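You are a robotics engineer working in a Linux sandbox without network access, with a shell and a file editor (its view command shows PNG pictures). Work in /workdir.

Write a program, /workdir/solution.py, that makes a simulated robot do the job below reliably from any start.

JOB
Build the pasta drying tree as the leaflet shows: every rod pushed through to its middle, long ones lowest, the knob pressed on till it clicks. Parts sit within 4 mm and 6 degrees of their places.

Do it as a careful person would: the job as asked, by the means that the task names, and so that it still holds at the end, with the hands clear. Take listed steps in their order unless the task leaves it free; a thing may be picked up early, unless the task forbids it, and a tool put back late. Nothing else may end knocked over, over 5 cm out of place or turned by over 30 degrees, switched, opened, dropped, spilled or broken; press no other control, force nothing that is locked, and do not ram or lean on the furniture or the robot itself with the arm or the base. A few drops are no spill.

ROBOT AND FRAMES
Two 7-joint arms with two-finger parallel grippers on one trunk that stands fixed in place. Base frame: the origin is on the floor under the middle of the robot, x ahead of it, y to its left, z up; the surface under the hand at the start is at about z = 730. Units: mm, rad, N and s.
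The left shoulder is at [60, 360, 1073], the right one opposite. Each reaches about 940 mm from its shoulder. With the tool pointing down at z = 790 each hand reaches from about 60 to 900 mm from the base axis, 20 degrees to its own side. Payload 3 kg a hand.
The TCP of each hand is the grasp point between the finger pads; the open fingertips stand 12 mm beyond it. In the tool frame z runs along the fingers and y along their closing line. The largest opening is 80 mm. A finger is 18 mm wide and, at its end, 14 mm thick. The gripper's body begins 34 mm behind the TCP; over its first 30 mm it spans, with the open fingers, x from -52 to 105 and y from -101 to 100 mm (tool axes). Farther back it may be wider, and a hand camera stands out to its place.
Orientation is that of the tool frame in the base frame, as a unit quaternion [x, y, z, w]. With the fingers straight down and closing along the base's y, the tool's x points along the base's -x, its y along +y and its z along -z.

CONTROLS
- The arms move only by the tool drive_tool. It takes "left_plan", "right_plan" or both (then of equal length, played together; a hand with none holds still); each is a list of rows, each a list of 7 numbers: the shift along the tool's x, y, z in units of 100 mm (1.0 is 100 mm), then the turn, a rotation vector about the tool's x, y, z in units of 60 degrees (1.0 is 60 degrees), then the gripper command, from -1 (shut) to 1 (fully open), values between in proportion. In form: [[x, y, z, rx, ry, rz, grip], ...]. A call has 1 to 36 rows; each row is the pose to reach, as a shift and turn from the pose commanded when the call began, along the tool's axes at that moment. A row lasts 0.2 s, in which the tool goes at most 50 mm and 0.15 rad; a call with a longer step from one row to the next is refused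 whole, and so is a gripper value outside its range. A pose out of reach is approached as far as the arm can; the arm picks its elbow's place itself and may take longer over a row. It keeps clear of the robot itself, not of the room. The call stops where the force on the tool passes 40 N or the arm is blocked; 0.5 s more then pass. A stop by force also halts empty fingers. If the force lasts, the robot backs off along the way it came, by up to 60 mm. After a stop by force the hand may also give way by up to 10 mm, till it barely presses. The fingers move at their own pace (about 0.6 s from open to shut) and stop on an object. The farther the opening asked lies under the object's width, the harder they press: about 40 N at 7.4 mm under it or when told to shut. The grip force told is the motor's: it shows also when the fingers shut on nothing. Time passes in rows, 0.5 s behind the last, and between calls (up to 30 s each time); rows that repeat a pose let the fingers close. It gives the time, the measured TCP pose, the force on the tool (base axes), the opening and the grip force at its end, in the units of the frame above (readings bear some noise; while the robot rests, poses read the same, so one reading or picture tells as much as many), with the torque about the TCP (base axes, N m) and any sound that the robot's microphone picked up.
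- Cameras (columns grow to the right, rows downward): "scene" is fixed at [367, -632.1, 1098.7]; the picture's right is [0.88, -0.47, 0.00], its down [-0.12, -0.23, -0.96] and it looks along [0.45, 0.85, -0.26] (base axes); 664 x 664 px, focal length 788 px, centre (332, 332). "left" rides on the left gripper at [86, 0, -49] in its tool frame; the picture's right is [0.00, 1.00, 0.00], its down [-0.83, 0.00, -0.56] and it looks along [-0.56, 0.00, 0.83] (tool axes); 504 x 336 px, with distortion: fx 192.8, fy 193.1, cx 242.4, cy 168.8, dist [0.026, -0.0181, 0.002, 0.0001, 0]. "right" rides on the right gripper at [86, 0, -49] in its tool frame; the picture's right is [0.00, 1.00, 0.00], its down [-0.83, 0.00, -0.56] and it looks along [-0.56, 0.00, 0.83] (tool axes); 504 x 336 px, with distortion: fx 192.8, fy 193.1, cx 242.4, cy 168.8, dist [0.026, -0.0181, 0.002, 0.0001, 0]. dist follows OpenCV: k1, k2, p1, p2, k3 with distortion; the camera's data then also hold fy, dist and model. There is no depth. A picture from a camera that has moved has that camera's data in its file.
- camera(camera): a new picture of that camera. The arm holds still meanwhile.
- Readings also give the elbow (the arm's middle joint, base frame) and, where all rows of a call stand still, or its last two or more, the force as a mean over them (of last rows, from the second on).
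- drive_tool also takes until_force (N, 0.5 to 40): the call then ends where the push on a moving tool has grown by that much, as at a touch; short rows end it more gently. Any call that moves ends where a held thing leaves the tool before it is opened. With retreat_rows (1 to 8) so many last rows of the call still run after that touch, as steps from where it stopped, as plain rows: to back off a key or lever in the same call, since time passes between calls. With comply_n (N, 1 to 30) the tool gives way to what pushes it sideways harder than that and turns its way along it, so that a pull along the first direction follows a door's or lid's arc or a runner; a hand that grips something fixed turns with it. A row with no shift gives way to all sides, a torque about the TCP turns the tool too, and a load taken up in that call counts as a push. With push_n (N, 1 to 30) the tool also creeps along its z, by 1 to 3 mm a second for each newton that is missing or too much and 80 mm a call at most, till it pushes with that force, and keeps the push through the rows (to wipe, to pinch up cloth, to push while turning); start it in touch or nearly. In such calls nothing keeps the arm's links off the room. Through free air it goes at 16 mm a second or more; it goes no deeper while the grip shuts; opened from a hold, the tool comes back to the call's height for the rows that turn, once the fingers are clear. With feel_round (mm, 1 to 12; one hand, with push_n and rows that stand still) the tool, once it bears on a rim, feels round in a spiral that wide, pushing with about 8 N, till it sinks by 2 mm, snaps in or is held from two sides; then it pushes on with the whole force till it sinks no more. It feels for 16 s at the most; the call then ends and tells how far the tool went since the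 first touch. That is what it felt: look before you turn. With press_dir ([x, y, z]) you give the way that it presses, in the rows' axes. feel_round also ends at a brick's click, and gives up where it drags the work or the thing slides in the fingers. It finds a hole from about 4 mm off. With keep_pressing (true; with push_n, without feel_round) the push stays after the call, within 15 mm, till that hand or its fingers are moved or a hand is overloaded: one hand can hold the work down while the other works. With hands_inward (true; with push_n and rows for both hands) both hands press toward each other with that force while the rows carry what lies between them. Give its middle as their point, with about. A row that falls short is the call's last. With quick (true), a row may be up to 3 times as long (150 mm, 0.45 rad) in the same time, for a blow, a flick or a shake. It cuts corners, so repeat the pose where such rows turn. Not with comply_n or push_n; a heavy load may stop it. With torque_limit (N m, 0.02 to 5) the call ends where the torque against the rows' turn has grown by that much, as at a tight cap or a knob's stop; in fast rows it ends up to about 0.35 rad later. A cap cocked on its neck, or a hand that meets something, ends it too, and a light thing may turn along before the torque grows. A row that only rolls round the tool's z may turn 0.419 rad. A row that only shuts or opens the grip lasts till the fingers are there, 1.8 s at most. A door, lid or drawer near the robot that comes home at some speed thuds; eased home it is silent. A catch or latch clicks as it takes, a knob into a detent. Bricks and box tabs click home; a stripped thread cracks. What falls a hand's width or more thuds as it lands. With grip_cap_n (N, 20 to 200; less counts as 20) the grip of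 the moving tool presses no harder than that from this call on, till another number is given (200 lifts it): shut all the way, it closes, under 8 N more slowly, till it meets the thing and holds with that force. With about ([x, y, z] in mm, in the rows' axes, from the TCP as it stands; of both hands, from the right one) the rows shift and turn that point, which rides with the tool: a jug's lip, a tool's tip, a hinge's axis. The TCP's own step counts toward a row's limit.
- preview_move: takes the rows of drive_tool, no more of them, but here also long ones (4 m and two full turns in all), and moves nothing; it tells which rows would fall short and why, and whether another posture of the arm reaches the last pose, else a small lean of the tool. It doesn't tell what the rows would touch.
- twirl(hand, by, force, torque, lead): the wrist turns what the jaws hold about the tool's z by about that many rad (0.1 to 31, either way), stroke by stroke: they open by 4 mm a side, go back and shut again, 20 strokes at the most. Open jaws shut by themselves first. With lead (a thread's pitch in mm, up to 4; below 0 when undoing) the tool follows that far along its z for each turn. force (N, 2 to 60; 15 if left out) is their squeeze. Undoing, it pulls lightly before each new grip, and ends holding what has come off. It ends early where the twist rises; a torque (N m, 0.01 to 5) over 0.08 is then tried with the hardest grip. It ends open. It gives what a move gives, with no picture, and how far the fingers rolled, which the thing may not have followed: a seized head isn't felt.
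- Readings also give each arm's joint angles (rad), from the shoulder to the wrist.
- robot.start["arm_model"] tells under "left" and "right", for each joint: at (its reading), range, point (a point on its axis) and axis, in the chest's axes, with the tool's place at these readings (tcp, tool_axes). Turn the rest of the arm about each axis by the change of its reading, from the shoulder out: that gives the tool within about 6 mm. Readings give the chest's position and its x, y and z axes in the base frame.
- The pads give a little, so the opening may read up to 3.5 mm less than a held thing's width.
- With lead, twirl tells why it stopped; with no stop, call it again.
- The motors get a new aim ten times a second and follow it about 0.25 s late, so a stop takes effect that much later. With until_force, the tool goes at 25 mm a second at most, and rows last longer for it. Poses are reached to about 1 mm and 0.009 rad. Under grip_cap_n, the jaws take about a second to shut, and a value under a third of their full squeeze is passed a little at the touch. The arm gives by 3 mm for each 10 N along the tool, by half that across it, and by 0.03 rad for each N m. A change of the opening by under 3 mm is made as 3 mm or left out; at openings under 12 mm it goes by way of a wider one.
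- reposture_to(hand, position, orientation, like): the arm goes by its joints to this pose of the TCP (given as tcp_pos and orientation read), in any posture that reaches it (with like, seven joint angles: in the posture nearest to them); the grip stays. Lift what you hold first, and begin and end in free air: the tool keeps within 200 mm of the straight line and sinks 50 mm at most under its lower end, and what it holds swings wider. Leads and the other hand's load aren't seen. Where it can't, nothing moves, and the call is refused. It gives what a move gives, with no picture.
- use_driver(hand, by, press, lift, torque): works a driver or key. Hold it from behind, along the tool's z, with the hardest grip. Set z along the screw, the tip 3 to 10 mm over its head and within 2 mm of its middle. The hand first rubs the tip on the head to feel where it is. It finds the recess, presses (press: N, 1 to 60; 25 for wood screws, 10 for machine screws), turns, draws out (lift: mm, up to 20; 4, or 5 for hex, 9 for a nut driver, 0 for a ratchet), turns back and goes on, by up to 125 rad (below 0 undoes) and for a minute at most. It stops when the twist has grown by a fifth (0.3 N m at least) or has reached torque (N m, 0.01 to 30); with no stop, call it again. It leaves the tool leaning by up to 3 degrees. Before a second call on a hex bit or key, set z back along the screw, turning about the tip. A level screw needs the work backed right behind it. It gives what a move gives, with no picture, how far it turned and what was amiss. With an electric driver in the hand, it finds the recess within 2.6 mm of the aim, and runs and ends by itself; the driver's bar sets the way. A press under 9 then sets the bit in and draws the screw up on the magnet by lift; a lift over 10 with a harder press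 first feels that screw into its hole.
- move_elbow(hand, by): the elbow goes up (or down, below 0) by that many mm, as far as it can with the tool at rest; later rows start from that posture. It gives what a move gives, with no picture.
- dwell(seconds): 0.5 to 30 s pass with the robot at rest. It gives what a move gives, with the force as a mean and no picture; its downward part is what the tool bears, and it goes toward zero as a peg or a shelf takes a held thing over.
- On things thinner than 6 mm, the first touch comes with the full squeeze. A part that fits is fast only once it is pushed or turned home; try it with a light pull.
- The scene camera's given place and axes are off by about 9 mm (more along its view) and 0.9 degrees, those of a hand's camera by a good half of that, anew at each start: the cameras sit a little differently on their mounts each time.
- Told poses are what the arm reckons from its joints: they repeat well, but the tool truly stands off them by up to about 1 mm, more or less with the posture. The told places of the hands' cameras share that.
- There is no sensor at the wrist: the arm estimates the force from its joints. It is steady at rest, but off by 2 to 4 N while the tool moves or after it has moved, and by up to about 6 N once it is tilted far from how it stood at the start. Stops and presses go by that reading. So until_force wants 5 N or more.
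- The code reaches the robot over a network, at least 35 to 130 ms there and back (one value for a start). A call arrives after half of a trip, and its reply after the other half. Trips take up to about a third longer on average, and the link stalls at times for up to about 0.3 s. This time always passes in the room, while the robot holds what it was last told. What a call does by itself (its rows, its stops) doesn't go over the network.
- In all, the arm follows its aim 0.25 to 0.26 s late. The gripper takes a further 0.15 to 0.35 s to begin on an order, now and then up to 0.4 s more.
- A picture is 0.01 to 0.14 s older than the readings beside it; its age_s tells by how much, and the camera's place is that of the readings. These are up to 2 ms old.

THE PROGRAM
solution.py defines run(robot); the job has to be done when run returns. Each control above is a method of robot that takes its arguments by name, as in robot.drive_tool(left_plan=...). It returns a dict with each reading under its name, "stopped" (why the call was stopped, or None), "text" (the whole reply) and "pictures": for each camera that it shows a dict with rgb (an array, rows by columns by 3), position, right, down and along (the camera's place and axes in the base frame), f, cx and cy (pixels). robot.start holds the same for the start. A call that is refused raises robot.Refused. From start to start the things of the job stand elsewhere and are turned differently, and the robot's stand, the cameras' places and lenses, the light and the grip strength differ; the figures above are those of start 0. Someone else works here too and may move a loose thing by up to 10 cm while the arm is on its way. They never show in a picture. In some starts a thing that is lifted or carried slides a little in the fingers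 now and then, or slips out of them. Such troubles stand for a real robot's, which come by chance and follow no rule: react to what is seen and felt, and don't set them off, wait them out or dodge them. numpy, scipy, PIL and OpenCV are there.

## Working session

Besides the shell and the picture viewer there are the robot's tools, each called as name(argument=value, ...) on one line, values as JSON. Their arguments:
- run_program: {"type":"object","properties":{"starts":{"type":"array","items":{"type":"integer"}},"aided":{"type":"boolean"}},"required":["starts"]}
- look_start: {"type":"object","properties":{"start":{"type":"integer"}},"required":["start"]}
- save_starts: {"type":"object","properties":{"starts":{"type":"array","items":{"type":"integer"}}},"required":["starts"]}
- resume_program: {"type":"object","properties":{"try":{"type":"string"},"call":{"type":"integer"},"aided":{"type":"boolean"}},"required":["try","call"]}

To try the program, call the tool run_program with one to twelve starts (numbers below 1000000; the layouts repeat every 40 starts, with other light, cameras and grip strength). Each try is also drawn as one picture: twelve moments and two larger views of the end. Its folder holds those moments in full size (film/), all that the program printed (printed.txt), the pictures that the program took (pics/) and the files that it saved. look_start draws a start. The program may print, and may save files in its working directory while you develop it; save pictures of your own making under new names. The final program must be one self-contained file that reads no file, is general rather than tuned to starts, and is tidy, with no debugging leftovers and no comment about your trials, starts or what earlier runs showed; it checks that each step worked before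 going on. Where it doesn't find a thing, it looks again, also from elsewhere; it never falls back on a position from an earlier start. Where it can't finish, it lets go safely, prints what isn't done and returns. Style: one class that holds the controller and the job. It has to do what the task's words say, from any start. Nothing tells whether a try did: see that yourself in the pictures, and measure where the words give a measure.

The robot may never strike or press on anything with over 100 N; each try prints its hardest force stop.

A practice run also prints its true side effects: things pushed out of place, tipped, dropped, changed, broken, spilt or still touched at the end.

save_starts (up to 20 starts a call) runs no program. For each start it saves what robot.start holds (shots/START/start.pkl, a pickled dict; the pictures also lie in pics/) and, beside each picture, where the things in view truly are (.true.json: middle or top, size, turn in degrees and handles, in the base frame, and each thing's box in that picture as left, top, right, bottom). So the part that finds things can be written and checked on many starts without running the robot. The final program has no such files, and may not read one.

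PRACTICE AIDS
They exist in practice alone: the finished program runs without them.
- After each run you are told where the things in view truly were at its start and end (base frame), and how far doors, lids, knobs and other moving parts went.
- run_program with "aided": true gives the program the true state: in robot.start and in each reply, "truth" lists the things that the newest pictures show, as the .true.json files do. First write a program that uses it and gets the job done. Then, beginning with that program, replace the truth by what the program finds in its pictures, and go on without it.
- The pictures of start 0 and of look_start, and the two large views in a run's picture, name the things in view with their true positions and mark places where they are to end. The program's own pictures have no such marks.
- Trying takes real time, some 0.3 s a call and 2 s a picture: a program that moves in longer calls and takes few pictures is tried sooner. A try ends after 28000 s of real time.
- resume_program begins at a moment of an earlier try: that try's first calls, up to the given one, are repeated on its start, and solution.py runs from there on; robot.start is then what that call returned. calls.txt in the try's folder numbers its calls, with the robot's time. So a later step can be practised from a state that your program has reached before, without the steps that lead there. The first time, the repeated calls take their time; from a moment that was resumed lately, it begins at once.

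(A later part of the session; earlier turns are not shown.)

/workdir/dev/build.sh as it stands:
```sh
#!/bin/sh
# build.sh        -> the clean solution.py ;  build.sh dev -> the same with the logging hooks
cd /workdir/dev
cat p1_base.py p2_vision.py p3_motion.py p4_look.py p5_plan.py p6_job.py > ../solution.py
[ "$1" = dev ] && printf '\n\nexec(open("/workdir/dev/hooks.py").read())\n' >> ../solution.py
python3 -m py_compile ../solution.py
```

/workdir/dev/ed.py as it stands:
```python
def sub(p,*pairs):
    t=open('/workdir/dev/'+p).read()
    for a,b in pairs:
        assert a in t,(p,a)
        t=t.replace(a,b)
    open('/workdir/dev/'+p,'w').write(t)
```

```bash
cd /workdir/dev; cat p3_motion.py p4_look.py
```

```text
class PastaTree:
    """The controller of both arms and the job."""

    def __init__(self, robot):
        self.robot = robot
        self.random = np.random.default_rng(0)
        self.arms = {}
        for side in SIDES:
            model = robot.start["arm_model"][side]
            ends = np.array(model["range"]) * JOINT_SIGN[side][:, None]
            self.arms[side] = SimpleNamespace(
                side=side, shoulder=np.add(model["point"][0], robot.start["chest position"]),
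                low=ends.min(1) + 0.04, high=ends.max(1) - 0.04, opening=80.0, held=None, origin=None, cost=0.0)
        self.clicked = False
        self.knob_moves = 0
        self.take_readings(robot.start)
        for arm in self.arms.values():
            arm.aim = arm.tool
        self.cameras = {name: SimpleNamespace(pose=T, told=T, gain=1.0) for name, T in
                        (("left", MOUNT), ("right", MOUNT), ("scene", told_pose(robot.start["pictures"]["scene"])))}
        self.parts = []
        self.keep_out = []
        self.near_edge = 0.0
        self.fixtures = [block(np.eye(4), (700, 0, TABLE_Z - 200), (1500, 1500, 200))]

    # ------------------------------------------------------------ driving the arms

    def take_readings(self, reply):
        self.reply = reply
        self.clicked |= bool(re.search(r"heard:.*(snap|click)", reply["text"]))
        for side, arm in self.arms.items():
            arm.tool = pose(reply[side + "_tcp_pos"], Rotation.from_quat(reply[side + "_orientation"]).as_matrix())
            arm.q = np.array(reply[side + "_joint angles"]) * JOINT_SIGN[side]
            arm.width = reply[side + "_gripper_width"]
            arm.force = np.array(reply[side + "_wrist_force"])

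    def drive(self, arm, tools, **options):
        """Plays these tool poses as rows. Tells whether the arm got through them."""
        for first in range(0, len(tools), 36):
            rows = [[*(step_of(inv(arm.aim) @ tool) / np.repeat((100, 60 * DEG), 3)).tolist(), arm.opening / 40 - 1]
                    for tool in tools[first:first + 36]]
            self.take_readings(self.robot.drive_tool(**{arm.side + "_plan": rows}, **options))
            if self.reply["stopped"] or "out of reach" in self.reply["text"]:
                arm.aim = arm.tool
                return False
            arm.aim = tools[first:first + 36][-1]
        return True

    @staticmethod
    def straight(start, end, stride=30.0):
        distance, angle = apart(start, end)
        count = int(np.ceil(max(distance / stride, angle / (stride * 0.004), 1e-6)))
        return [between(start, end, (k + 1) / count) for k in range(count)]

    def line(self, arm, tool, stride=30.0, **options):
        return self.drive(arm, self.straight(arm.aim, tool, stride), **options)

    def set_jaws(self, arm, opening, **options):
        arm.opening = float(np.clip(opening, 0, 80))
        self.drive(arm, [arm.aim] * 2, **options)

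    # ------------------------------------------------------------ keeping clear

    def other(self, arm):
        return self.arms[SIDES[arm.side == "left"]]

    def obstacles(self, arm, without=()):
        """Everything that this arm has to keep clear of, as blocks; without names parts or the other arm."""
        blocks, other = self.fixtures + self.keep_out, self.other(arm)
        if not among(other, without):
            blocks = blocks + arm_blocks(other, other.q)
        for part in self.parts:
            if part is not arm.held and not among(part, without):
                blocks = blocks + part_blocks(part.kind, self.place_of(part))
        return blocks

    def place_of(self, part):
        """A part's pose in the base frame; that of a held part is kept in the tool's frame."""
        return part.pose if part.hand is None else part.hand.aim @ part.pose

    @staticmethod
    def hand_shape(arm):
        shape = hand_balls(max(arm.opening, arm.width))
        return shape if arm.held is None else np.r_[shape, moved_balls(arm.held.pose, part_balls(arm.held.kind))]

    @staticmethod
    def room(arm, q, shape, blocks):
        """The clearance of the whole arm at these postures; the links get an extra allowance."""
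        links = link_poses(arm.shoulder, q)
        return np.minimum(clearance(moved_balls(links[..., 7, :, :], shape), blocks),
                          clearance(arm_balls(links), blocks) - 5)

    def good_postures(self, arm, tool, blocks, near=None):
        """Clear postures for a tool pose with their costs, the best first."""
        q = postures(arm, tool)
        gap = clearance(arm_balls(link_poses(arm.shoulder, q)), blocks)
        cost = strain(arm, q) + (np.maximum(45 - gap, 0) / 30) ** 2
        if near is not None:
            cost = cost + 0.04 * ((q - near) ** 2).sum(1)
        order = [k for k in np.argsort(cost) if gap[k] > 12]
        return q[order], cost[order]

    def posture_for(self, arm, tools, blocks, near=None):
        """The best posture at the first of these poses from which the arm can follow the others."""
        candidates, costs = self.good_postures(arm, tools[0], blocks, near)
        steps = [T for a, b in zip(tools, tools[1:]) for T in self.straight(a, b, 40)]
        best, tried = (None, np.inf), []
        for q, cost in zip(candidates, costs):
            if cost >= best[1] or len(tried) == 4:
                break
            if any(abs(q - other).max() < 0.4 for other in tried):
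                continue
            tried.append(q)
            path = follow(arm, q, [tools[0]] + steps)
            if path is not None and clearance(arm_balls(link_poses(arm.shoulder, path)), blocks).min() > 10:
                cost += strain(arm, path).max() - strain(arm, q)
                best = min(best, (q, cost), key=lambda pair: pair[1])
        return best

    def route(self, arm, goal):
        """Clear joint waypoints from here to the goal, or None; a load stays low and over the board if it can."""
        shape, blocks = self.hand_shape(arm), self.obstacles(arm)
        ends = np.array([arm.q, goal])
        end_tools = link_poses(arm.shoulder, ends)[:, 7]
        end_room = self.room(arm, ends, shape, blocks)
        nodes = list(ends)
        for q, tool in zip(ends, end_tools):
            for shift in (60 * Z, 140 * Z, 240 * Z, 120 * Z - 90 * X, -90 * tool[:3, 2], 80 * Z - 120 * tool[:3, 2]):
                path = follow(arm, q, self.straight(tool, shifted(tool, shift), 60))
                nodes += [] if path is None else [path[-1]]
        pairs = np.array(nodes)[self.random.integers(len(nodes), size=(2, 200))]
        mixed = pairs[0] + (pairs[1] - pairs[0]) * self.random.random((200, 1))
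        mixed += self.random.normal(size=mixed.shape) * self.random.uniform(0.05, 0.45, (200, 1))
        direct = np.linspace(arm.q, goal, 160)
        aside = np.linalg.pinv(jacobian(link_poses(arm.shoulder, direct)))[..., :3] @ self.random.normal(0, 0.22, (160, 3, 1))
        nodes = np.r_[nodes, np.clip(np.r_[mixed, direct + aside[..., 0]], arm.low + 0.1, arm.high - 0.1)]
        load = np.r_[0 * Z if arm.held is None else middle_of(arm.held.kind, arm.held.pose), 1]
        end_loads = end_tools[:, :3] @ load

        def is_clear(q, margin, over_table):
            tools = link_poses(arm.shoulder, q)[:, 7]
            away = np.linalg.norm(tools[:, None, :3, 3] - end_tools[:, :3, 3], axis=-1)
            clear = self.room(arm, q, shape, blocks) > np.minimum(margin, (end_room - 1.5 + 0.15 * away).min(1))
            if over_table:
                x, _, z = (tools[:, :3] @ load).T
                clear &= (x > min(end_loads[:, 0].min() - 25, self.near_edge)) & (z < end_loads[:, 2].max() + 130)
            return clear

        for margin, care in [(25, 0), (15, 0)] if arm.held is None else [(25, 1), (22, 0.1), (15, 0)]:
            usable = nodes[is_clear(nodes, margin, care) | (np.arange(len(nodes)) < 2)]
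            loads = link_poses(arm.shoulder, usable)[:, 7, :3] @ load
            risk = (np.maximum(loads[:, 2] - BOARD_Z, 80) / 150) ** 2 + (np.maximum(self.near_edge + 60 - loads[:, 0], 0) / 60) ** 2
            length = np.linalg.norm((usable[:, None] - usable) * (2, 2, 1.5, 1.5, 1, 1, 0.6), axis=-1) + 0.2
            length += care * cdist(loads, loads) * (risk[:, None] + risk) / 400

            @functools.cache
            def is_open(a, b):
                count = int(np.linalg.norm(usable[a] - usable[b]) / 0.03) + 3
                leg = np.linspace(usable[a], usable[b], count)
                return is_clear(leg[::5], margin, care).all() and is_clear(leg, margin, care).all()

            path = open_path(length, is_open, 80)
            if path is None and (short_legs := open_path(length ** 3, is_open, 200)):
                along = np.isin(np.arange(len(usable)), short_legs)
                path = open_path(length * np.outer(along, along), is_open, 200) or short_legs
            if path:
                return usable[path[1:]]
        return None

    def travel(self, arm, goal, make_way=True):
        """Takes the arm through free air to a posture."""
        waypoints = self.route(arm, goal)
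        if waypoints is None and make_way and self.other(arm).held is None:
            self.park(self.other(arm), make_way=False)
            waypoints = self.route(arm, goal)
        if waypoints is None:
            raise Setback(f"there is no clear way for the {arm.side} arm")
        for start, end in zip([arm.q, *waypoints], waypoints):
            count = int(abs((end - start) * (1, 1, 1, 1, 0.8, 1, 0.5)).max() / 0.9) + 1
            for q in np.linspace(start, end, count + 1)[1:]:
                tool = link_poses(arm.shoulder, q)[7]
                try:
                    self.take_readings(self.robot.reposture_to(
                        hand=arm.side, position=tool[:3, 3].tolist(), like=(q * JOINT_SIGN[arm.side]).tolist(),
                        orientation=Rotation.from_matrix(tool[:3, :3]).as_quat().tolist()))
                    arm.aim = arm.tool if self.reply["stopped"] else tool
                except self.robot.Refused as refusal:
                    print('REFUSED', refusal)
                    count = int(abs(q - arm.q).max() / 0.04) + 1
                    self.drive(arm, list(link_poses(arm.shoulder, np.linspace(arm.q, q, count + 1)[1:])[:, 7]))
                if apart(arm.aim, tool)[0] > 5 or self.reply["stopped"]:
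                    raise Setback(f"the {arm.side} arm stopped on its way: {self.reply['stopped']}")

    def park(self, arm, make_way=True):
        """Takes a hand up and aside; with a load it stays over the table."""
        side = np.sign(arm.shoulder[1])
        place = frame((430, 500 * side, 1110) if arm.held is None else (self.near_edge + 60, 300 * side, 1120), -Z, -X)
        if apart(arm.aim, place)[0] > 10:
            q, _ = self.posture_for(arm, [place], self.obstacles(arm, [self.other(arm)]), arm.q)
            if q is None:
                raise Setback(f"the {arm.side} arm can't get out of the way")
            self.travel(arm, q, make_way)

    def sweep(self, arm, q, tools):
        """The postures along straight lines from q through these poses, or None if the arm can't follow."""
        ends = [link_poses(arm.shoulder, q)[7], *tools]
        return follow(arm, q, [T for a, b in zip(ends, ends[1:]) for T in self.straight(a, b, 40)])

    def approach(self, arm, plan):
        """Travels to where a plan begins, after the other arm has left the room that the plan needs."""
        other = self.other(arm)
        if self.room(arm, self.sweep(arm, plan.q, plan.tools), self.hand_shape(arm), arm_blocks(other, other.q)).min() < 20:
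            self.park(other)
        self.travel(arm, plan.q)

    def withdraw(self, arm):
        """Draws an open hand back from whatever is near, along its fingers if that way is clear."""
        shape, blocks, back = self.hand_shape(arm), self.obstacles(arm), -arm.aim[:3, 2]

        def merit(tool):
            path = follow(arm, arm.q, np.linspace(arm.aim, tool, 9)[1:])
            return -np.inf if path is None else np.minimum(self.room(arm, path, shape, blocks), 2).sum()

        self.line(arm, max((shifted(arm.aim, HOVER * unit(way)) for way in (back, back + Z, Z, Z - X, -X)), key=merit), 15)

    def take_viewpoint(self, arm, sights, wishes, slopes, distance, reserved=(), unlike=()):
        """Brings a hand's camera to look from as near to one of the wished directions as it can.

        sights pairs points with the blocks that must not hide them; the camera aims at the first.
        """
        shape, blocks, target = self.hand_shape(arm), [*self.obstacles(arm), *reserved], sights[0][0]
        options = []
        for bearing, slope, far in itertools.product(np.arange(0, 360, 15) * DEG, np.multiply(slopes, DEG), (1, 1.25, 1.6)):
            along = np.array((np.cos(slope) * np.cos(bearing), np.cos(slope) * np.sin(bearing), -np.sin(slope)))
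            cost = (min(angle_between(along, wish) for wish in wishes) / 0.45) ** 2 + 2 * (far - 1)
            options.append((cost, frame(target - along * distance * far, along, np.cross(Z, along))))
        best = (None, np.inf)
        for cost, camera in sorted(options, key=lambda option: option[0]):
            if cost > min(best[1], 16):
                break
            lines = [(np.linspace(camera[:3, 3], point, 25)[:-4], screens) for point, screens in sights]
            if any(clearance(np.c_[line, np.full(len(line), 8.0)], screens) < 0 for line, screens in lines):
                continue
            for roll in np.arange(8) * 45 * DEG:
                tool = camera @ turn(Z, roll) @ turn(X, -5 * DEG) @ inv(self.cameras[arm.side].pose)
                total = cost + sum(4 * np.exp(-(apart(tool, other)[1] / 0.9) ** 2) for other in unlike)
                if total < best[1] and clearance(moved_balls(tool, shape), blocks) > 28:
                    q, extra = self.good_postures(arm, tool, blocks, arm.q)
                    if len(q) and total + extra[0] < best[1]:
                        best = (q[0], total + extra[0])
        if best[0] is None:
            raise Setback(f"the {arm.side} camera can't get a view")
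        self.travel(arm, best[0], make_way=False)

    # ------------------------------------------------------------ looking

    def views_of(self, pictures):
        stands = {"scene": SimpleNamespace(pose=np.eye(4), told=np.eye(4))}
        for side, arm in self.arms.items():
            tool = told_pose(pictures[side]) @ inv(MOUNT) if side in pictures else arm.tool
            stands[side] = SimpleNamespace(pose=tool, told=tool)
        views = []
        for name, picture in pictures.items():
            screens = []
            for side, arm in self.arms.items():
                screens += finger_blocks(stands[side].pose, arm.width)
                if side != name:
                    palm, _, *rest = arm_blocks(arm, arm.q)
                    screens += [palm] + [(T, half, 0.75 * radius) for T, half, radius in rest]
            views.append(make_view(picture, [stands[name], self.cameras[name]], stands, screens))
        return views

    def look(self, *names):
        return self.views_of({name: self.robot.camera(camera=name)["pictures"][name] for name in names})

    def overview(self, middle, scatter):
        """Pictures of the whole board from high up, taken from places that are scattered by so much."""
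        self.keep_out = [block(pose((middle[0], middle[1], TABLE_Z)), (150, 0, 132), (330, 520, 132))]
        views = []
        try:
            for arm in self.arms.values():
                side, been = np.sign(arm.shoulder[1]), [arm.aim]
                for place, wish in (((20, 120), (0.2, 0.4)), ((60, 150), (0, 0)), ((20, 170), (0.25, -0.6))):
                    target = np.r_[middle[:2] + np.multiply(place, (1, side)) + self.random.uniform(-scatter, scatter, 2), BOARD_Z + 15]
                    other = self.other(arm)
                    try:
                        self.take_viewpoint(arm, [(target, arm_blocks(other, other.q))], [(wish[0], wish[1] * side, -1)], range(35, 86, 10), 340, unlike=been)
                    except Setback:
                        if self.reply["stopped"]:
                            raise
                        continue
                    been.append(arm.aim)
                    views += self.look(arm.side)
        finally:
            self.keep_out = []
        return views + self.look("scene")

    def calibrate(self, views, parts, reaches):
        """Finds where the cameras really sit, together with the places of these resting parts."""
        free = [(part, FLAT if part.kind in ("foot", "board") else FREE) for part in parts]
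        free += [(camera, MOUNTED) for camera in self.cameras.values()]
        if reaches[0] < 5:
            free += [(view.chain[0], STAND) for view in views if view.chain[0] is not view.stands["scene"]]
        fit(views, parts, free, self.parts or parts, reaches)

    def aim_scene_camera(self, views, parts):
        """The scene camera may be far off what is told: fits it to these parts from several aims and keeps the best."""
        scene, results = self.cameras["scene"], []
        views = [view for view in views if view.chain[-1] is scene][-1:]
        aims = itertools.product(np.linspace(-0.044, 0.044, 5), repeat=2)
        for scene.pose in [scene.pose, *(scene.told @ nudge((0, 0, 0, *aim, 0)) for aim in aims)]:
            fit(views, parts, [(scene, MOUNTED)], parts, (10, 6, 4, 3, 2))
            results.append((sum(support(views, part, parts)[0] for part in parts), scene.pose))
        scene.pose = max(results, key=lambda result: result[0])[1]

    def find_ground(self, views):
        """The board, the foot and the leaflet as the views show them; the first time the cameras are set by them."""
        board, foot = find_board(views), find_foot(views)
        if board is None or foot is None:
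            return []
        if self.parts:
            standing = [part for part in self.parts if part.kind in KIT]
            fit(views, [board, foot], [(board, FLAT), (foot, FLAT)], [foot, *standing], (10, 8, 6, 4, 3, 2, 1.5))
            before = self.find("foot").pose
            foot.pose = min((foot.pose @ turn(Z, k * np.pi / 2) for k in range(4)), key=lambda T: apart(T, before)[1])
        else:
            close = [view for view in views if view.chain[-1] is not self.cameras["scene"]]
            self.calibrate(close, [foot, board], (16, 12, 10, 8, 6, 4, 3, 2))
            self.aim_scene_camera(views, [foot, board])
            neutral = apply(foot.pose, np.r_[ring(20) * 35, ring(20) * 55, ring(40) * 125 - FOOT_HEIGHT * Z])
            for camera in self.cameras.values():
                balance_white([view for view in views if view.chain[-1] is camera], neutral)
            self.calibrate(views, [foot, board], (2, 1.5))
        if self.part_in(STEPS[0])[0] is None:
            foot.pose = max((foot.pose, foot.pose @ turn(Z, np.pi / 2)), key=lambda T: support(views, new_part("foot", T))[0])
        leaflet = find_leaflet(views) or next((part for part in self.parts if part.kind == "leaflet"), None)
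        return [board, foot] + ([leaflet] if leaflet else [])

    def survey(self, attempt):
        """Looks the table over and finds every part anew; while one is missing, it looks again from elsewhere."""
        first = not self.parts
        if first:
            views = self.views_of(self.robot.start["pictures"])
            rough = find_foot(views) or find_board(views)
            middle = rough.pose[:3, 3] if rough else np.array((750.0, 0, 0))
        else:
            views, middle = [], self.find("board").pose[:3, 3]
            for arm in sorted(self.arms.values(), key=lambda arm: arm.held is not None):
                self.park(arm)
        for scatter in (min(20 * attempt, 60), 100, 180):
            views = views[-7:] + self.overview(middle, scatter)
            found = self.find_ground(views)
            if not found:
                continue
            self.near_edge = found[0].pose[0, 3] - BOARD_HALF[0]
            known = [part for part in self.parts if part.kind in KIT]
            kept = [part for part in known if part.hand or refit(views, part, FREE, found + known) > FOUND[part.kind]]
            for kind, count in KIT.items():
                for part in kept:
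                    if part.kind == kind and not any(other.kind == kind and same_place(part, other) for other in found):
                        found.append(part)
                missing = count - sum(part.kind == kind for part in found)
                if missing:
                    found += find_parts(views, kind, found)[:missing]
            self.parts = found
            if first:
                sharp = [part for part in found if part.kind not in ("leaflet", "knob")]
                self.aim_scene_camera(views, sharp)
                self.calibrate(views, sharp, (2, 1.5))
            if sum(part.kind in KIT for part in found) == len(STEPS):
                return
        if not self.parts:
            raise Setback("the board and the foot are not to be seen")

    def watch(self, step, arm, anew=False):
        """Sets the free hand's camera to see from the side how the held part meets its place; anew, from elsewhere."""
        other, base = self.other(arm), self.find(step.base)
        now, place = self.place_of(arm.held), base.pose @ step.place
        way = place[:3, 3] - now[:3, 3]
        target = place[:3, 3] - (POST_HALF + 10) * unit(way) * (step.kind in ROD_LENGTH) + 10 * Z * (step.kind not in ROD_LENGTH)
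        across = unit(np.cross(Z, way) if step.kind in ROD_LENGTH else arm.aim[:3, 1] * (1, 1, 0))
        across *= np.sign(across @ (target - other.shoulder))
        end = shifted(arm.aim, way)
        path = self.sweep(arm, arm.q, [end, end @ pose(-HOVER * Z)])
        reserved = part_blocks(step.kind, shifted(now, way)) + [shape for q in ([] if path is None else path) for shape in arm_blocks(arm, q)]
        leaflet = [shape for part in self.parts if part.kind == "leaflet" for shape in part_blocks(part.kind, part.pose)]
        palm, _, *links = arm_blocks(arm, arm.q)
        sights = [(target, [palm, *links, *leaflet])]
        if step.kind in ROD_LENGTH and path is not None:
            outward = np.sign(place[:3, 2] @ (place - arm.aim)[:3, 3]) * place[:3, 2]
            sights.append((place[:3, 3] + 50 * outward, arm_blocks(arm, self.sweep(arm, arm.q, [end])[-1])))
        slopes = (0, 8, 16) if step.kind == "knob" else range(22, 73, 10)
        wishes = [across]
        if anew:
            last = unit((target - apply(other.aim, MOUNT[:3, 3])) * (1, 1, 0))
            wishes = [apply(turn(Z, side * (0.7 if step.kind in ROD_LENGTH else 1.4)), last) for side in (1, -1)]
        self.take_viewpoint(other, sights, wishes - np.tan(slopes[0] * DEG) * Z, slopes, 160, reserved)

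    def measure(self, step, part, search=False, earlier=()):
        """Looks with all cameras at a part and at what takes it. Gives the part's pose in the base frame."""
        views = [*self.look(*CAMERAS), *earlier]
        bases = [self.find(kind) for kind in ("foot", "post") if kind in ("foot", step.base)]
        square = min(bases[0].pose @ symmetries("post"), key=lambda T: apart(T, bases[-1].pose)[1])
        bases[-1].pose = pose(bases[-1].pose[:3, 3], square[:3, :3])
        free = [(base, STANDING[base.kind]) for base in bases] + [(stand, STAND) for view in views[:1] + list(earlier) for stand in view.stands.values()]
        before = part.pose
        for thorough in (search, True):
            if thorough:
                part.pose = before
                refit(views, part, FREE, self.parts)
            fit(views, [part, *bases], [loosened(part), *free], self.parts)
            if support(views, part, self.parts)[0] > SEEN[part.kind] and support(views, bases[-1], self.parts)[0] > STILL_THERE:
                return end_of(chain_of(part, views[0]))
        raise Setback(f"the {step.base} or the part for it is not where it should be")
```

```bash
cd /workdir/dev; cat p5_plan.py p6_job.py
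```

```text
    # ------------------------------------------------------------ planning

    def find(self, kind):
        return next(part for part in self.parts if part.kind == kind)

    def seats_for(self, step, part):
        """The poses in which a step's part may end, each with the pose from which it goes in; a long way costs more."""
        ends = self.find(step.base).pose @ step.place @ symmetries(step.kind)
        starts = ends @ pose((step.depth + STAND_OFF) * Z)
        ways = np.linalg.norm((starts - self.place_of(part))[:, :3, 3], axis=1)
        return [SimpleNamespace(pose=end, start=start, cost=(way - ways.min()) / 130) for end, start, way in zip(ends, starts, ways)]

    def resting_seats(self, part):
        """Poses just above free places on the board where a part can be laid down."""
        board, foot = self.find("board").pose, self.find("foot").pose
        things = [shape for other in self.parts if other is not part for shape in part_blocks(other.kind, self.place_of(other))][1:]
        if part.kind == "knob":
            things.append(block(foot, (0, 0, 0), (0, 0, 200), ROD_LENGTH["green"] / 2))
        middle, height = middle_of(part.kind, np.eye(4)), {"post": POST_HALF, "knob": 15}.get(part.kind, ROD_RADIUS)
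        seats = []
        for x, y, way in itertools.product(range(-110, 60, 40), range(-330, 331, 30), ring(8)):
            T = board @ frame((x, y, height + 12), way, Z) @ pose(-middle)
            shape = moved_balls(T, part_balls(part.kind))
            if (abs(apply(inv(board), shape[:, :3])[:, :2]) < np.subtract(BOARD_HALF, 5)).all():
                cost = tightness(clearance(shape, things), 50) + x / 100 + 1.1 + self.random.random()
                cost += (part.kind == "knob") * 1.5 * (1 + way[0])
                seats += [SimpleNamespace(pose=T @ turn(Z, roll * DEG), start=shifted(T @ turn(Z, roll * DEG), LIFT * Z), cost=cost)
                          for roll in range(0, 360, 90 if part.kind == "post" else 360)]
        return sorted(seats, key=lambda seat: seat.cost)[:48]

    def plan_placing(self, arm, grip, opening, seats, blocks):
        """The seat that suits this grip best, with the tool's poses and first posture, and its cost."""
        starts, ends = (np.array([getattr(seat, end) for seat in seats]) @ grip for end in ("start", "pose"))
        aways = ends @ pose(-HOVER * Z)
        sweep = np.r_[np.linspace(starts, ends, 5), np.linspace(ends, aways, 4)[1:]]
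        gaps = clearance(moved_balls(sweep, hand_balls(opening)), blocks).min(0)
        crossing = np.maximum((ends - starts)[:, 1, 3] * np.sign(arm.shoulder[1]), 0)
        costs = tightness(gaps - 3, 20) + crossing / 60

        def search(seat, tools):
            bound = max(least_strain(arm, tool) for tool in tools[:2])
            yield bound
            q, cost = self.posture_for(arm, tools, blocks)
            yield max(cost - bound, 0)
            return SimpleNamespace(seat=seat, tools=tools, q=q)

        return cheapest((seat.cost + cost, search(seat, tools)) for seat, cost, *tools in zip(seats, costs, starts, ends, aways))

    def plan_picking(self, part, lift, seats=None):
        """The arm and grasp by which a part is best taken, moved by lift and brought to one of the seats."""
        blocks = self.obstacles(self.arms["left"], (part, self.arms["right"]))
        own = part_blocks(part.kind, part.pose)
        grasps = grasps_of(part.kind)
        upright = part.pose if part.kind == "post" else frame(part.pose[:3, 3], part.pose[:3, 2], Z + 0.01 * X)

        @functools.cache
        def placing_cost(side, k):
            grip = inv(squared(inv(grasps[k].pose))) if part.kind == "post" else grasps[k].pose
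            return self.plan_placing(self.arms[side], grip, grasps[k].opening, seats, blocks)[1] if seats else 0

        def search(arm, k, T):
            tool = T @ grasps[k].pose
            tools = [tool @ pose(-HOVER * Z), tool, shifted(tool, lift)]
            bound = least_strain(arm, tool)
            yield bound
            shape = moved_balls(np.linspace(tool, [tools[0], tools[2]], 4), hand_balls(grasps[k].opening))
            yield tightness(clearance(shape, blocks).min(), 10)
            yield tightness(clearance(moved_balls(tool, PALM), own) - 3, 12)
            yield placing_cost(arm.side, k)
            q, cost = self.posture_for(arm, tools, blocks)
            yield max(cost - bound, 0)
            return SimpleNamespace(arm=arm, part=part, turned=T, grasp=grasps[k], tools=tools, q=q)

        searches = []
        for T in upright @ symmetries(part.kind):
            for k, option in enumerate(grasps):
                closing, pointing = T[2, :3] @ option.pose[:3, 1:3]
                if abs(closing) < 0.72 and pointing < 0.1:
                    searches += [(arm.cost + option.cost + 5 * closing ** 2, search(arm, k, T)) for arm in self.arms.values()]
        return cheapest(searches)

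    # ------------------------------------------------------------ handling parts

    def holds(self, arm, kind):
        low, high = GRIP_WIDTH[kind]
        return low < arm.width < high

    def take(self, plan):
        """Grasps a part as planned, following it with the hand's camera on the way down."""
        arm, part, grip = plan.arm, plan.part, plan.grasp.pose
        part.pose = plan.turned
        self.set_jaws(arm, plan.grasp.opening)
        self.approach(arm, plan)
        for back in (HOVER / 2, 0):
            views = self.look(arm.side, self.other(arm).side, "scene")
            score = max(refit(views, part, RESTING, self.parts), support(views[:1], part, self.parts)[0])
            distance, angle = apart(part.pose @ grip, plan.tools[1])
            if score < SEEN[part.kind] or distance > 12 or angle > 0.25:
                raise Setback(f"the {part.kind} part has been moved")
            goal = part.pose @ grip @ pose(-back * Z)
            if not self.line(arm, goal, 10, until_force=20 if part.kind == "post" else 12) and apart(arm.tool, goal)[0] > 5:
                plan.grasp.cost += 3
                raise Setback(f"the hand did not get down to the {part.kind} part")
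        self.set_jaws(arm, 0)
        if not self.holds(arm, part.kind):
            plan.grasp.cost += 3
            raise Setback(f"the fingers missed the {part.kind} part")
        part.pose, part.hand, arm.held, arm.origin = inv(grip), arm, part, arm.aim
        loosened(part)

    def lift(self, arm):
        """Lifts what the hand has grasped and sees how a rod or the post sits in the fingers."""
        part, planned = arm.held, arm.held.pose
        if not self.line(arm, shifted(arm.aim, LIFT * Z), 12) or not self.holds(arm, part.kind):
            raise Setback(f"the {part.kind} part did not come up")
        if part.kind != "knob" and refit(self.look(*CAMERAS), part, FREE, self.parts) < SEEN[part.kind]:
            part.pose = planned

    def let_go(self, arm):
        if arm.held is not None:
            arm.held.pose = arm.tool @ arm.held.pose
            arm.held.hand = arm.held = None
        self.set_jaws(arm, max(arm.width + 18, arm.opening, 28))
        self.withdraw(arm)

    def plan_held(self, arm, seats):
        return self.plan_placing(arm, inv(arm.held.pose), arm.width + 18, seats, self.obstacles(arm, [self.other(arm)]))[0]

    def lay_down(self, arm, seats=None):
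        """Lays the held part on one of the seats; else on a free place of the board, or a rod where it came from."""
        origin = arm.origin @ arm.held.pose
        back = SimpleNamespace(pose=shifted(origin, 12 * Z), start=shifted(origin, LIFT * Z), cost=12 * (arm.held.kind not in ROD_LENGTH))
        plan = self.plan_held(arm, seats or [back, *self.resting_seats(arm.held)])
        if plan is None:
            raise Setback(f"there is no place to lay the {arm.held.kind} part down")
        self.approach(arm, plan)
        self.line(arm, shifted(plan.tools[1], -15 * Z), 10, until_force=6)
        self.let_go(arm)

    def move_over(self, part):
        """Lays a part where it can be grasped better."""
        seats = self.resting_seats(part)
        plan, _ = self.plan_picking(part, LIFT * Z, seats)
        if plan is None:
            raise Setback(f"no hand can get at the {part.kind} part")
        self.take(plan)
        self.lift(plan.arm)
        self.lay_down(plan.arm, seats)
        refit(self.look(*CAMERAS), part, FREE, self.parts)

    def align(self, step, arm, seat, earlier):
        """Steers the held part to just before its hole, in line with it. Gives how far out it then is."""
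        part, out = arm.held, step.depth + 6
        for trial in range(6):
            # Most of the tool's error is new with each move, so the part is reckoned from near the aim.
            now = between(arm.aim, arm.tool, 0.3) @ inv(arm.tool) @ self.measure(step, part, trial == 0, earlier)
            goal = self.find(step.base).pose @ seat @ pose(out * Z)
            if step.kind in ROUND:
                goal = frame(goal[:3, 3], goal[:3, 2], now[:3, 0])
            lead = pose(-Z * (step.depth - POST_HALF if step.kind in ROD_LENGTH else TENON_LENGTH * (step.kind == "post")))
            miss = step_of(inv(goal @ lead) @ now @ lead)
            slack = 0.5 + 0.3 * trial
            aside, askew = np.linalg.norm(miss[:2]), np.linalg.norm(miss[3:]) / (4 if step.kind == "knob" else 1)
            if aside < slack and askew < slack * DEG and abs(miss[2]) < 3:
                return out + miss[2]
            tool = between(now, goal, 0.7 if trial > 1 else 1) @ inv(now) @ arm.aim
            path = self.sweep(arm, arm.q, [tool, shifted(tool, -out * goal[:3, 2])])
            if path is None or self.room(arm, path, hand_balls(arm.width), self.obstacles(arm, [self.other(arm)])).min() < 0:
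                raise Setback(f"the {part.kind} part has turned too far in the fingers")
            if not self.line(arm, tool, 8, until_force=10):
                raise Setback(f"the hand stopped on its way to the {step.base}")
        raise Setback(f"the {part.kind} part does not come into line")

    def slide(self, step, arm, axis, out, goal):
        """Slides the held part along the axis from so far out to the goal. Gives how far out it then is."""
        self.line(arm, shifted(arm.aim, (goal - out) * axis), 6, until_force=7 if step.kind in ROD_LENGTH else 12)
        return self.standing_out(step, arm, axis)

    def feel_in(self, step, arm, axis):
        """Feels round for the hole with a held part that bears on its rim. Gives how far out it then is."""
        self.drive(arm, [arm.aim] * 2, push_n=10, feel_round=3, press_dir=(-axis @ arm.aim[:3, :3]).tolist())
        arm.aim = arm.tool
        return self.standing_out(step, arm, axis)

    def standing_out(self, step, arm, axis):
        if not self.holds(arm, step.kind):
            raise Setback(f"the {step.kind} part has slipped out")
        now = self.measure(step, arm.held)
        return (now - self.find(step.base).pose @ step.place)[:3, 3] @ axis

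    def enter(self, step, arm):
        """Brings the held part to its hole and a little way into it. Gives the way out and how far out it is."""
        plan = self.plan_held(arm, self.seats_for(step, arm.held))
        if plan is None:
            raise Setback(f"the {step.kind} part can't be put in with this grasp")
        base = self.find(step.base)
        seat = inv(base.pose) @ plan.seat.pose
        self.approach(arm, plan)
        self.watch(step, arm)
        for trial in range(3):
            earlier = []
            if trial or step.kind == "knob":
                earlier = self.look(self.other(arm).side)
                self.watch(step, arm, anew=True)
            out = self.align(step, arm, seat, earlier)
            axis, clear = (base.pose @ seat)[:3, 2], arm.aim
            try:
                out = self.slide(step, arm, axis, out, step.depth - 8)
                if step.kind == "post" and out > step.depth - 6:
                    out = self.feel_in(step, arm, axis)
                elif step.depth - 4.5 < out < step.depth - 2:  # The post gives within its play before a part slides.
                    out = self.slide(step, arm, axis, out, out - 6)
                if out < step.depth - 4.5:
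                    return axis, out
            except Setback:
                self.line(arm, shifted(clear, 10 * axis), 6)
                raise
            self.line(arm, shifted(clear, 10 * axis), 6)
            arm.aim = arm.tool
        raise Setback(f"the {step.kind} part does not go into its hole")

    def push_home(self, step, arm, axis, out):
        """Pushes a part that has entered its hole to its place, and the knob on till it clicks."""
        if step.kind == "knob":
            self.line(arm, shifted(arm.aim, -out * axis), 3)
            for _ in range(7):
                if self.clicked or arm.force @ axis > 28 or not self.line(arm, shifted(arm.aim, -3 * axis), 3):
                    break
            self.line(arm, shifted(arm.aim, max((arm.tool - arm.aim)[:3, 3] @ axis - 2, 0) * axis), 5)
            return
        beyond, halts = 2.0 * (step.kind == "post"), 0
        while abs(out) > 0.8 + beyond / 4 and halts < 3:
            goal = np.sign(out) * max(abs(out) - 50, -beyond)
            before, out = out, self.slide(step, arm, axis, out, goal)
            halts += abs(out - goal) > 4 or abs(before) < 4

    def press_knob(self, knob):
        """Presses on the knob's tip with shut fingers."""
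        tip = apply(knob.pose, KNOB_OUTLINE[-1, 0] * Z)
        seats = [SimpleNamespace(pose=T, start=shifted(T, 30 * Z), cost=lean / 0.2)
                 for way, lean in itertools.product(ring(8), (0, 0.2, 0.4)) for T in [frame(tip, -Z, way) @ turn(Y, lean)]]
        options = [(self.plan_placing(arm, pose(-12 * Z), 0, seats, self.obstacles(arm, (knob, self.other(arm)))), arm)
                   for arm in self.arms.values()]
        (plan, _), arm = min(options, key=lambda option: option[0][1])
        if plan is None:
            raise Setback("no hand can press on the knob")
        self.set_jaws(arm, 0)
        self.approach(arm, plan)
        self.line(arm, shifted(plan.tools[1], -25 * Z), 3, until_force=34)
        self.clicked |= arm.force[2] > 30
        self.line(arm, shifted(arm.aim, 50 * Z), 10)

    # ------------------------------------------------------------ the job

    def part_in(self, step):
        """The resting part that is in this step's hole, and how far it stands out."""
        for base, part in itertools.product(self.parts, repeat=2):
            if (base.kind, part.kind) == (step.base, step.kind) and base.hand is None and part.hand is None:
                out, aside, angle = misfit(step, base.pose, part.pose)
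                if abs(out) < step.depth - 2 and aside < 4 and angle < (14 if step.kind == "knob" else 6) * DEG:
                    return part, out
        return None, np.inf

    def is_done(self, step):
        return abs(self.part_in(step)[1]) < 2.8 and (self.clicked or step.kind != "knob")

    def fetch(self, step):
        """Lifts a loose part for a step in a grasp that suits its place. Gives the plan."""
        for arm in self.arms.values():
            if arm.held is not None:
                self.lay_down(arm)
        used = [self.part_in(other)[0] for other in STEPS]
        loose = [part for part in self.parts if part.kind == step.kind and not among(part, used)]
        if not loose:
            raise Setback(f"the {step.kind} part is not to be seen")
        for _ in range(3):
            plan, _ = min((self.plan_picking(part, LIFT * Z, self.seats_for(step, part)) for part in loose), key=lambda option: option[1])
            if plan is not None:
                self.take(plan)
                self.lift(plan.arm)
                return plan
            self.move_over(loose[0])
        raise Setback(f"the {step.kind} part can't be grasped")

    def knob_is_free(self, knob):
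        """Whether a hand will still get at the knob with ease once the post and the rods are in."""
        resting, foot = self.parts, self.find("foot").pose
        self.parts = [part for part in resting if part.kind not in ("post", *ROD_LENGTH)]
        self.parts += [new_part(step.kind, foot @ step.place) for step in STEPS[:-1]]
        cost = self.plan_picking(knob, LIFT * Z, self.seats_for(STEPS[-1], knob))[1]
        self.parts = resting
        return cost < 6.5

    def free_knob(self):
        """Moves the knob aside if the tree would be in its way."""
        knob = next((part for part in self.parts if part.kind == "knob"), None)
        if knob and not self.part_in(STEPS[-1])[0] and all(arm.held is None for arm in self.arms.values()):
            while self.knob_moves < 4 and not self.knob_is_free(knob):
                self.knob_moves += 1
                self.move_over(knob)

    def do(self, step):
        """Does one step, or mends it where the part is in its hole but not home."""
        part, out = self.part_in(step)
        if part is None:
            self.clicked &= step.kind != "knob"
            plan = self.fetch(step)
            arm = plan.arm
            try:
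                axis, out = self.enter(step, arm)
            except Setback:
                for choice in (arm, plan.grasp):
                    choice.cost += 1.5 * self.holds(arm, step.kind)
                raise
            arm.cost = self.other(arm).cost = 0.0
        elif step.kind == "knob":
            return self.press_knob(part)
        else:
            axis = (self.find(step.base).pose @ step.place)[:3, 2]
            plan, _ = self.plan_picking(part, -out * axis)
            if plan is None:
                raise Setback(f"no hand can get at the {step.kind} part")
            arm = plan.arm
            self.take(plan)
        held = arm.held
        try:
            if part is not None:
                self.watch(step, arm)
            self.push_home(step, arm, axis, out)
        finally:
            self.let_go(arm)
        self.measure(step, held)

    def recover(self):
        """After a setback: an empty hand opens and draws back, and a loaded one lays its part down."""
        for arm in sorted(self.arms.values(), key=lambda arm: arm.held is not None):
            self.set_jaws(arm, arm.opening)
            if arm.held is not None and self.holds(arm, arm.held.kind):
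                with contextlib.suppress(Setback):
                    self.lay_down(arm)
                self.set_jaws(arm, arm.opening)
                if arm.held is None or self.holds(arm, arm.held.kind):
                    continue
            self.let_go(arm)

    def run(self):
        best, stalls = -1, 0
        for attempt in range(30):
            try:
                self.survey(attempt)
                if all(map(self.is_done, STEPS)):
                    break
                if not self.is_done(STEPS[1]):
                    self.free_knob()
                for step in STEPS:
                    for _ in range(3):
                        if not self.is_done(step):
                            self.do(step)
                    if not self.is_done(step):
                        raise Setback(f"{step.name} did not work")
            except Setback as setback:
                print(f"Setback: {setback}; looking again.")
                self.recover()
            done = sum(map(self.is_done, STEPS))
            best, stalls = max(best, done), (stalls + 1) * (done <= best)
            if stalls == 7:
                break
        self.finish()

    def finish(self):
        """Lowers and lets go what is still held, takes the hands clear and tells what is not done."""
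        for arm in self.arms.values():
            if arm.held is not None:
                self.line(arm, shifted(arm.aim, (TABLE_Z - arm.aim[2, 3]) * Z), 10, until_force=6)
                self.let_go(arm)
            try:
                self.park(arm)
            except Setback as setback:
                print(f"While clearing the hands: {setback}.")
        undone = [step.name for step in STEPS if not self.is_done(step)]
        print("Not done: " + "; ".join(undone) if undone else "The drying tree is built.")


def run(robot):
    PastaTree(robot).run()
```

```bash
cd /workdir/dev; cat hooks.py; cat lg.sh; PYTHONPATH=. python3 - <<'E'
from ed import sub
sub('p3_motion.py',("""                except self.robot.Refused as refusal:
                    print('REFUSED', refusal)
""","""                except self.robot.Refused:
"""))
E
./build.sh; tail -3 ../solution.py
```

```text
import pickle,time,traceback,sys
_log=open('log.txt','w'); _S=[None]; _dump=[]
np.set_printoptions(precision=1,suppress=True,linewidth=200)
def note(*a):
    s=_S[0]; print(f"{s.reply.get('clock',0):6.1f}" if s and hasattr(s,'reply') else '',*a,file=_log,flush=True)
def _wrap(name,after=None,before=None):
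    f=getattr(PastaTree,name)
    def g(s,*a,**k):
        if before: before(s,*a,**k)
        t=time.process_time(); r=f(s,*a,**k); s._dt=time.process_time()-t
        if after: after(s,r,*a,**k)
        return r
    setattr(PastaTree,name,g)
def _state(s): return dict(parts=[(p.kind,p.pose,p.hand and p.hand.side) for p in s.parts],cams={k:(c.pose,c.gain) for k,c in s.cameras.items()},arms={k:(a.tool,a.q,a.width,a.opening,a.aim) for k,a in s.arms.items()})
def _views(s,pictures): s._n=len(_dump); _dump.append((pictures,_state(s)))
_wrap('views_of',before=_views)
def _look(s,r,*n): s._v=r
_wrap('look',_look)
_refit=refit
def refit(views,part,leeway,scenery):
    b=part.pose; r=_refit(views,part,leeway,scenery); d=step_of(inv(b)@part.pose)
    if len(views)<5 or r<.36 or np.linalg.norm(d[:3])>3: note(f' refit#{_S[0]._n} {part.kind} {"held" if part.hand else ""} s={r:.2f} n={support(views,part,scenery)[1]} moved',d[:3],d[3:]/DEG)
    return r
def _meas(s,r,step,part,*a):
    base=s.find(step.base); o,a,g=misfit(step,base.pose,r); v=s._v
    lead=step.depth-POST_HALF if step.kind in ROD_LENGTH else TENON_LENGTH*(step.kind=='post')
    L=inv(base.pose@step.place)@r; tip=apply(L,-lead*Z)
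    note(f' meas#{s._n} out={o:.1f} tip',tip[:2],f'ang={g/DEG:.2f} s',*(f'{support([w],t,s.parts)[0]:.2f}/{support([w],t,s.parts)[1]}' for t in (part,base) for w in v),'base',(base.pose@step.place)[:3,3],'F',part.hand.force if part.hand else '')
_wrap('measure',_meas)
def _drv(s,r,arm,tools,**k):
    h=re.findall('heard:.*',s.reply['text'])
    if not r or h: note(' drive',arm.side,r,str(s.reply['stopped'])[:90],h,'F',arm.force,'left %.1f'%apart(arm.tool,tools[-1])[0],'w',arm.width,[l for l in s.reply['text'].split('\n') if 'reach' in l][:1])
_wrap('drive',_drv)
def _pp(s,r,part,lift,seats=None):
    p=r[0]
    if p is None: note(f'plan {part.kind} NONE {s._dt:.0f}s'); return
    G=p.grasp.pose; note(f"plan {part.kind} {p.arm.side} at{G[2,3]:.0f} tilt{np.degrees(np.arcsin(-G[2,2])):.0f} cam{np.sign(G[2,0]):+.0f} lean{np.degrees(np.arcsin(p.tools[1][2,1])):.0f} op{p.grasp.opening:.0f} c{r[1]:.1f} {s._dt:.0f}s at",p.tools[1][:3,3])
_wrap('plan_picking',_pp)
_wrap('take',lambda s,r,p:note(' took w',p.arm.width,'err',(p.arm.tool-p.tools[1])[:3,3]))
_wrap('do',before=lambda s,st:note('DO',st.name))
_wrap('lay_down',before=lambda s,*a:note('LAY DOWN'))
_wrap('press_knob',lambda s,r,k:note('pressed',s.clicked))
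_wrap('watch',lambda s,r,st,a,**x:note(f' watch {s._dt:.0f}s cam',(s.other(a).aim@MOUNT)[:3,3],'holder z',a.aim[:3,2]))
_wrap('survey',lambda s,r,a:note(f'SURVEY {s._dt:.0f}s',[(p.kind,*apply(p.pose,Z*{'post':99,'knob':20.5}.get(p.kind,0)).round().astype(int).tolist()) for p in s.parts[1:]],[round(float(s.part_in(st)[1]),1) for st in STEPS]))
def _rt(s,r,arm,goal):
    if arm.held is not None: note(f' route {s._dt:.0f}s',None if r is None else [(T@arm.held.pose)[:3,3].round().astype(int).tolist() for T in link_poses(arm.shoulder,np.r_[[arm.q],r])[:,7]])
_wrap('route',_rt)
_wrap('recover',before=lambda s:note('SETBACK',sys.exc_info()[1],[f.name for f in traceback.extract_tb(sys.exc_info()[2]) if f.name!='g'][1:]))
def run(robot):
    s=_S[0]=PastaTree(robot)
    exec(open('/workdir/dev/extra.py').read(),globals(),{'s':s})
    try: s.run()
    finally: pickle.dump((robot.start,_dump),open('dump.pkl','wb'))
#!/bin/sh
# lg.sh run_start : the notable lines of a log
grep -E "SETBACK|refit.*s=0.[01]|drive|pressed|LAY|plan (post|knob)|NONE|REFUSED" /workdir/runs/$1/log.txt | cut -c1-${2:-150} | uniq -f1 | head -${3:-30}

def run(robot):
    PastaTree(robot).run()
```

run_program(starts=[213])

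```text
start 213: the program ran to its end; ended at 1050 s after 615 calls; force stops 0; side effects: none; picture: runs/034_start213/film.png
truly, at the start (base frame, mm): marble foot middle [760.0, 182.0, 757.0], turned -88.0 degrees; drying tree post middle [853.0, 413.0, 758.0], turned 26.0 degrees; long drying rod middle [768.0, -93.0, 759.0], turned 2.0 degrees; long drying rod middle [765.0, 27.0, 759.0], turned 2.0 degrees; medium drying rod middle [771.0, -173.0, 759.0], turned 2.0 degrees; medium drying rod middle [767.0, -53.0, 759.0], turned 2.0 degrees; short drying rod middle [766.0, -13.0, 759.0], turned 2.0 degrees; short drying rod middle [770.0, -133.0, 759.0], turned 2.0 degrees; top knob middle [716.0, 345.0, 757.0], turned 119.0 degrees; black work board middle [760.0, 172.0, 746.0], turned -88.0 degrees
truly, at the end (base frame, mm): marble foot middle [760.0, 182.0, 757.0], turned -88.0 degrees; drying tree post middle [760.0, 182.0, 871.0], turned 92.0 degrees; long drying rod middle [760.0, 182.0, 873.0], turned 2.0 degrees; long drying rod middle [760.0, 181.0, 851.0], turned 92.0 degrees; medium drying rod middle [760.0, 180.0, 895.0], turned 92.0 degrees; medium drying rod middle [760.0, 182.0, 917.0], turned 2.0 degrees; short drying rod middle [759.0, 181.0, 961.0], turned 2.0 degrees; short drying rod middle [760.0, 183.0, 939.0], turned 92.0 degrees; top knob middle [721.0, 279.0, 757.0], turned -82.0 degrees
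Setback: the left arm stopped on its way: stopped (left hand): the held thing left the tool; the commanded pose is now the measured one; looking again.
Setback: no hand can get at the knob part; looking again.
Setback: no hand can get at the knob part; looking again.
Setback: no hand can get at the knob part; looking again.
Setback: no hand can get at the knob part; looking again.
Setback: no hand can get at the knob part; looking again.
Setback: no hand can get at the knob part; looking again.
Setback: no hand can get at the knob part; looking again.
Not done: the knob onto the post
```

View /workdir/runs/034_start213/film.png

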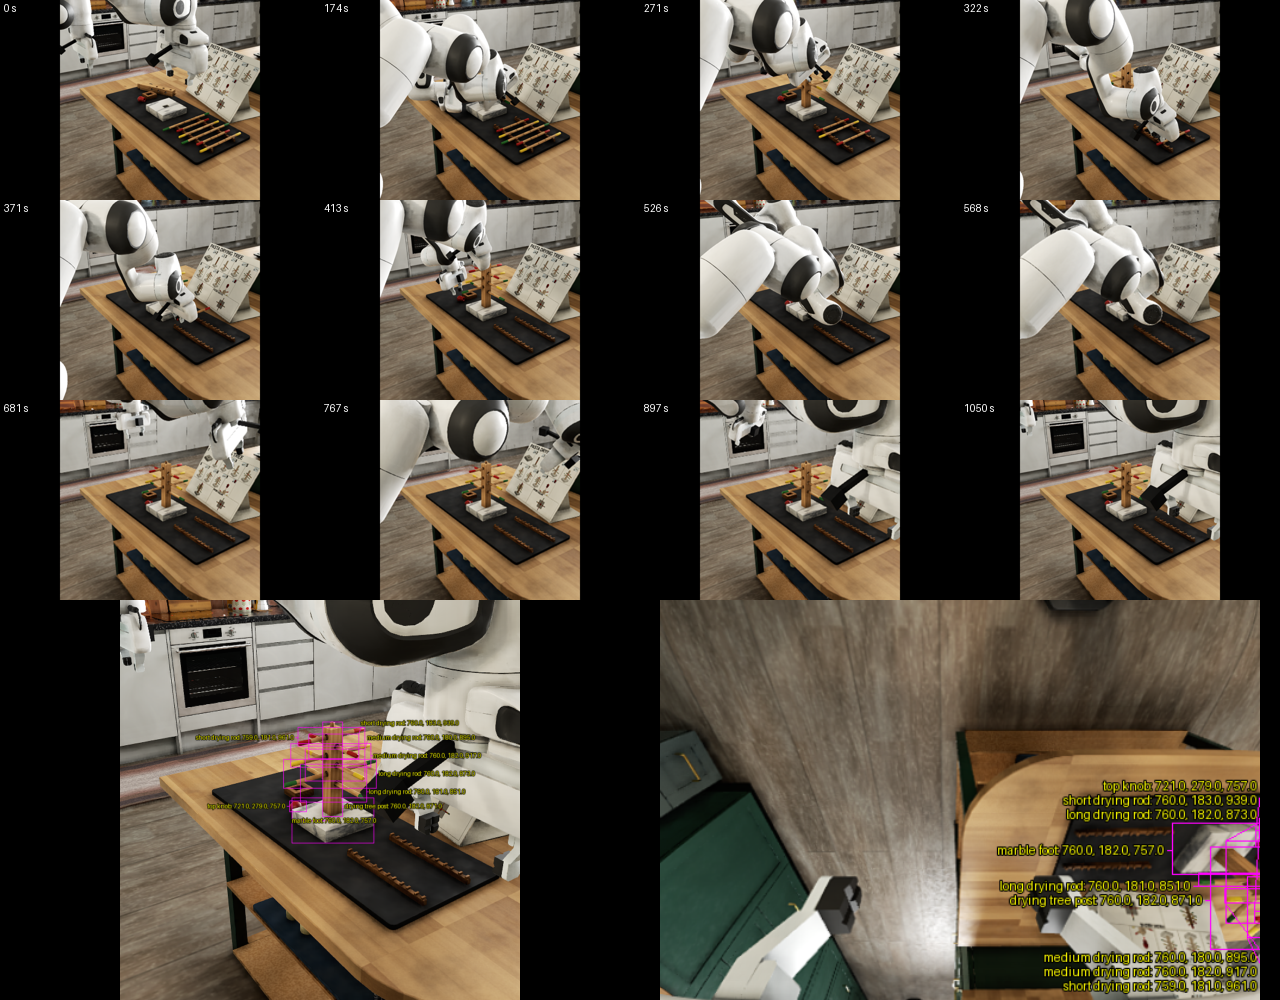

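```bash
cd /workdir; ls runs/034_start213 runs/034_start213/film; wc -l runs/034_start213/calls.txt; grep -n "left the tool" runs/034_start213/calls.txt | head
```

```text
runs/034_start213:
calls.txt
film
film.png
pics
printed.txt
solution.py

runs/034_start213/film:
00_0s.png
01_174s.png
02_271s.png
03_322s.png
04_371s.png
05_413s.png
06_526s.png
07_568s.png
08_681s.png
09_767s.png
10_897s.png
11_1050s.png
615 runs/034_start213/calls.txt
```

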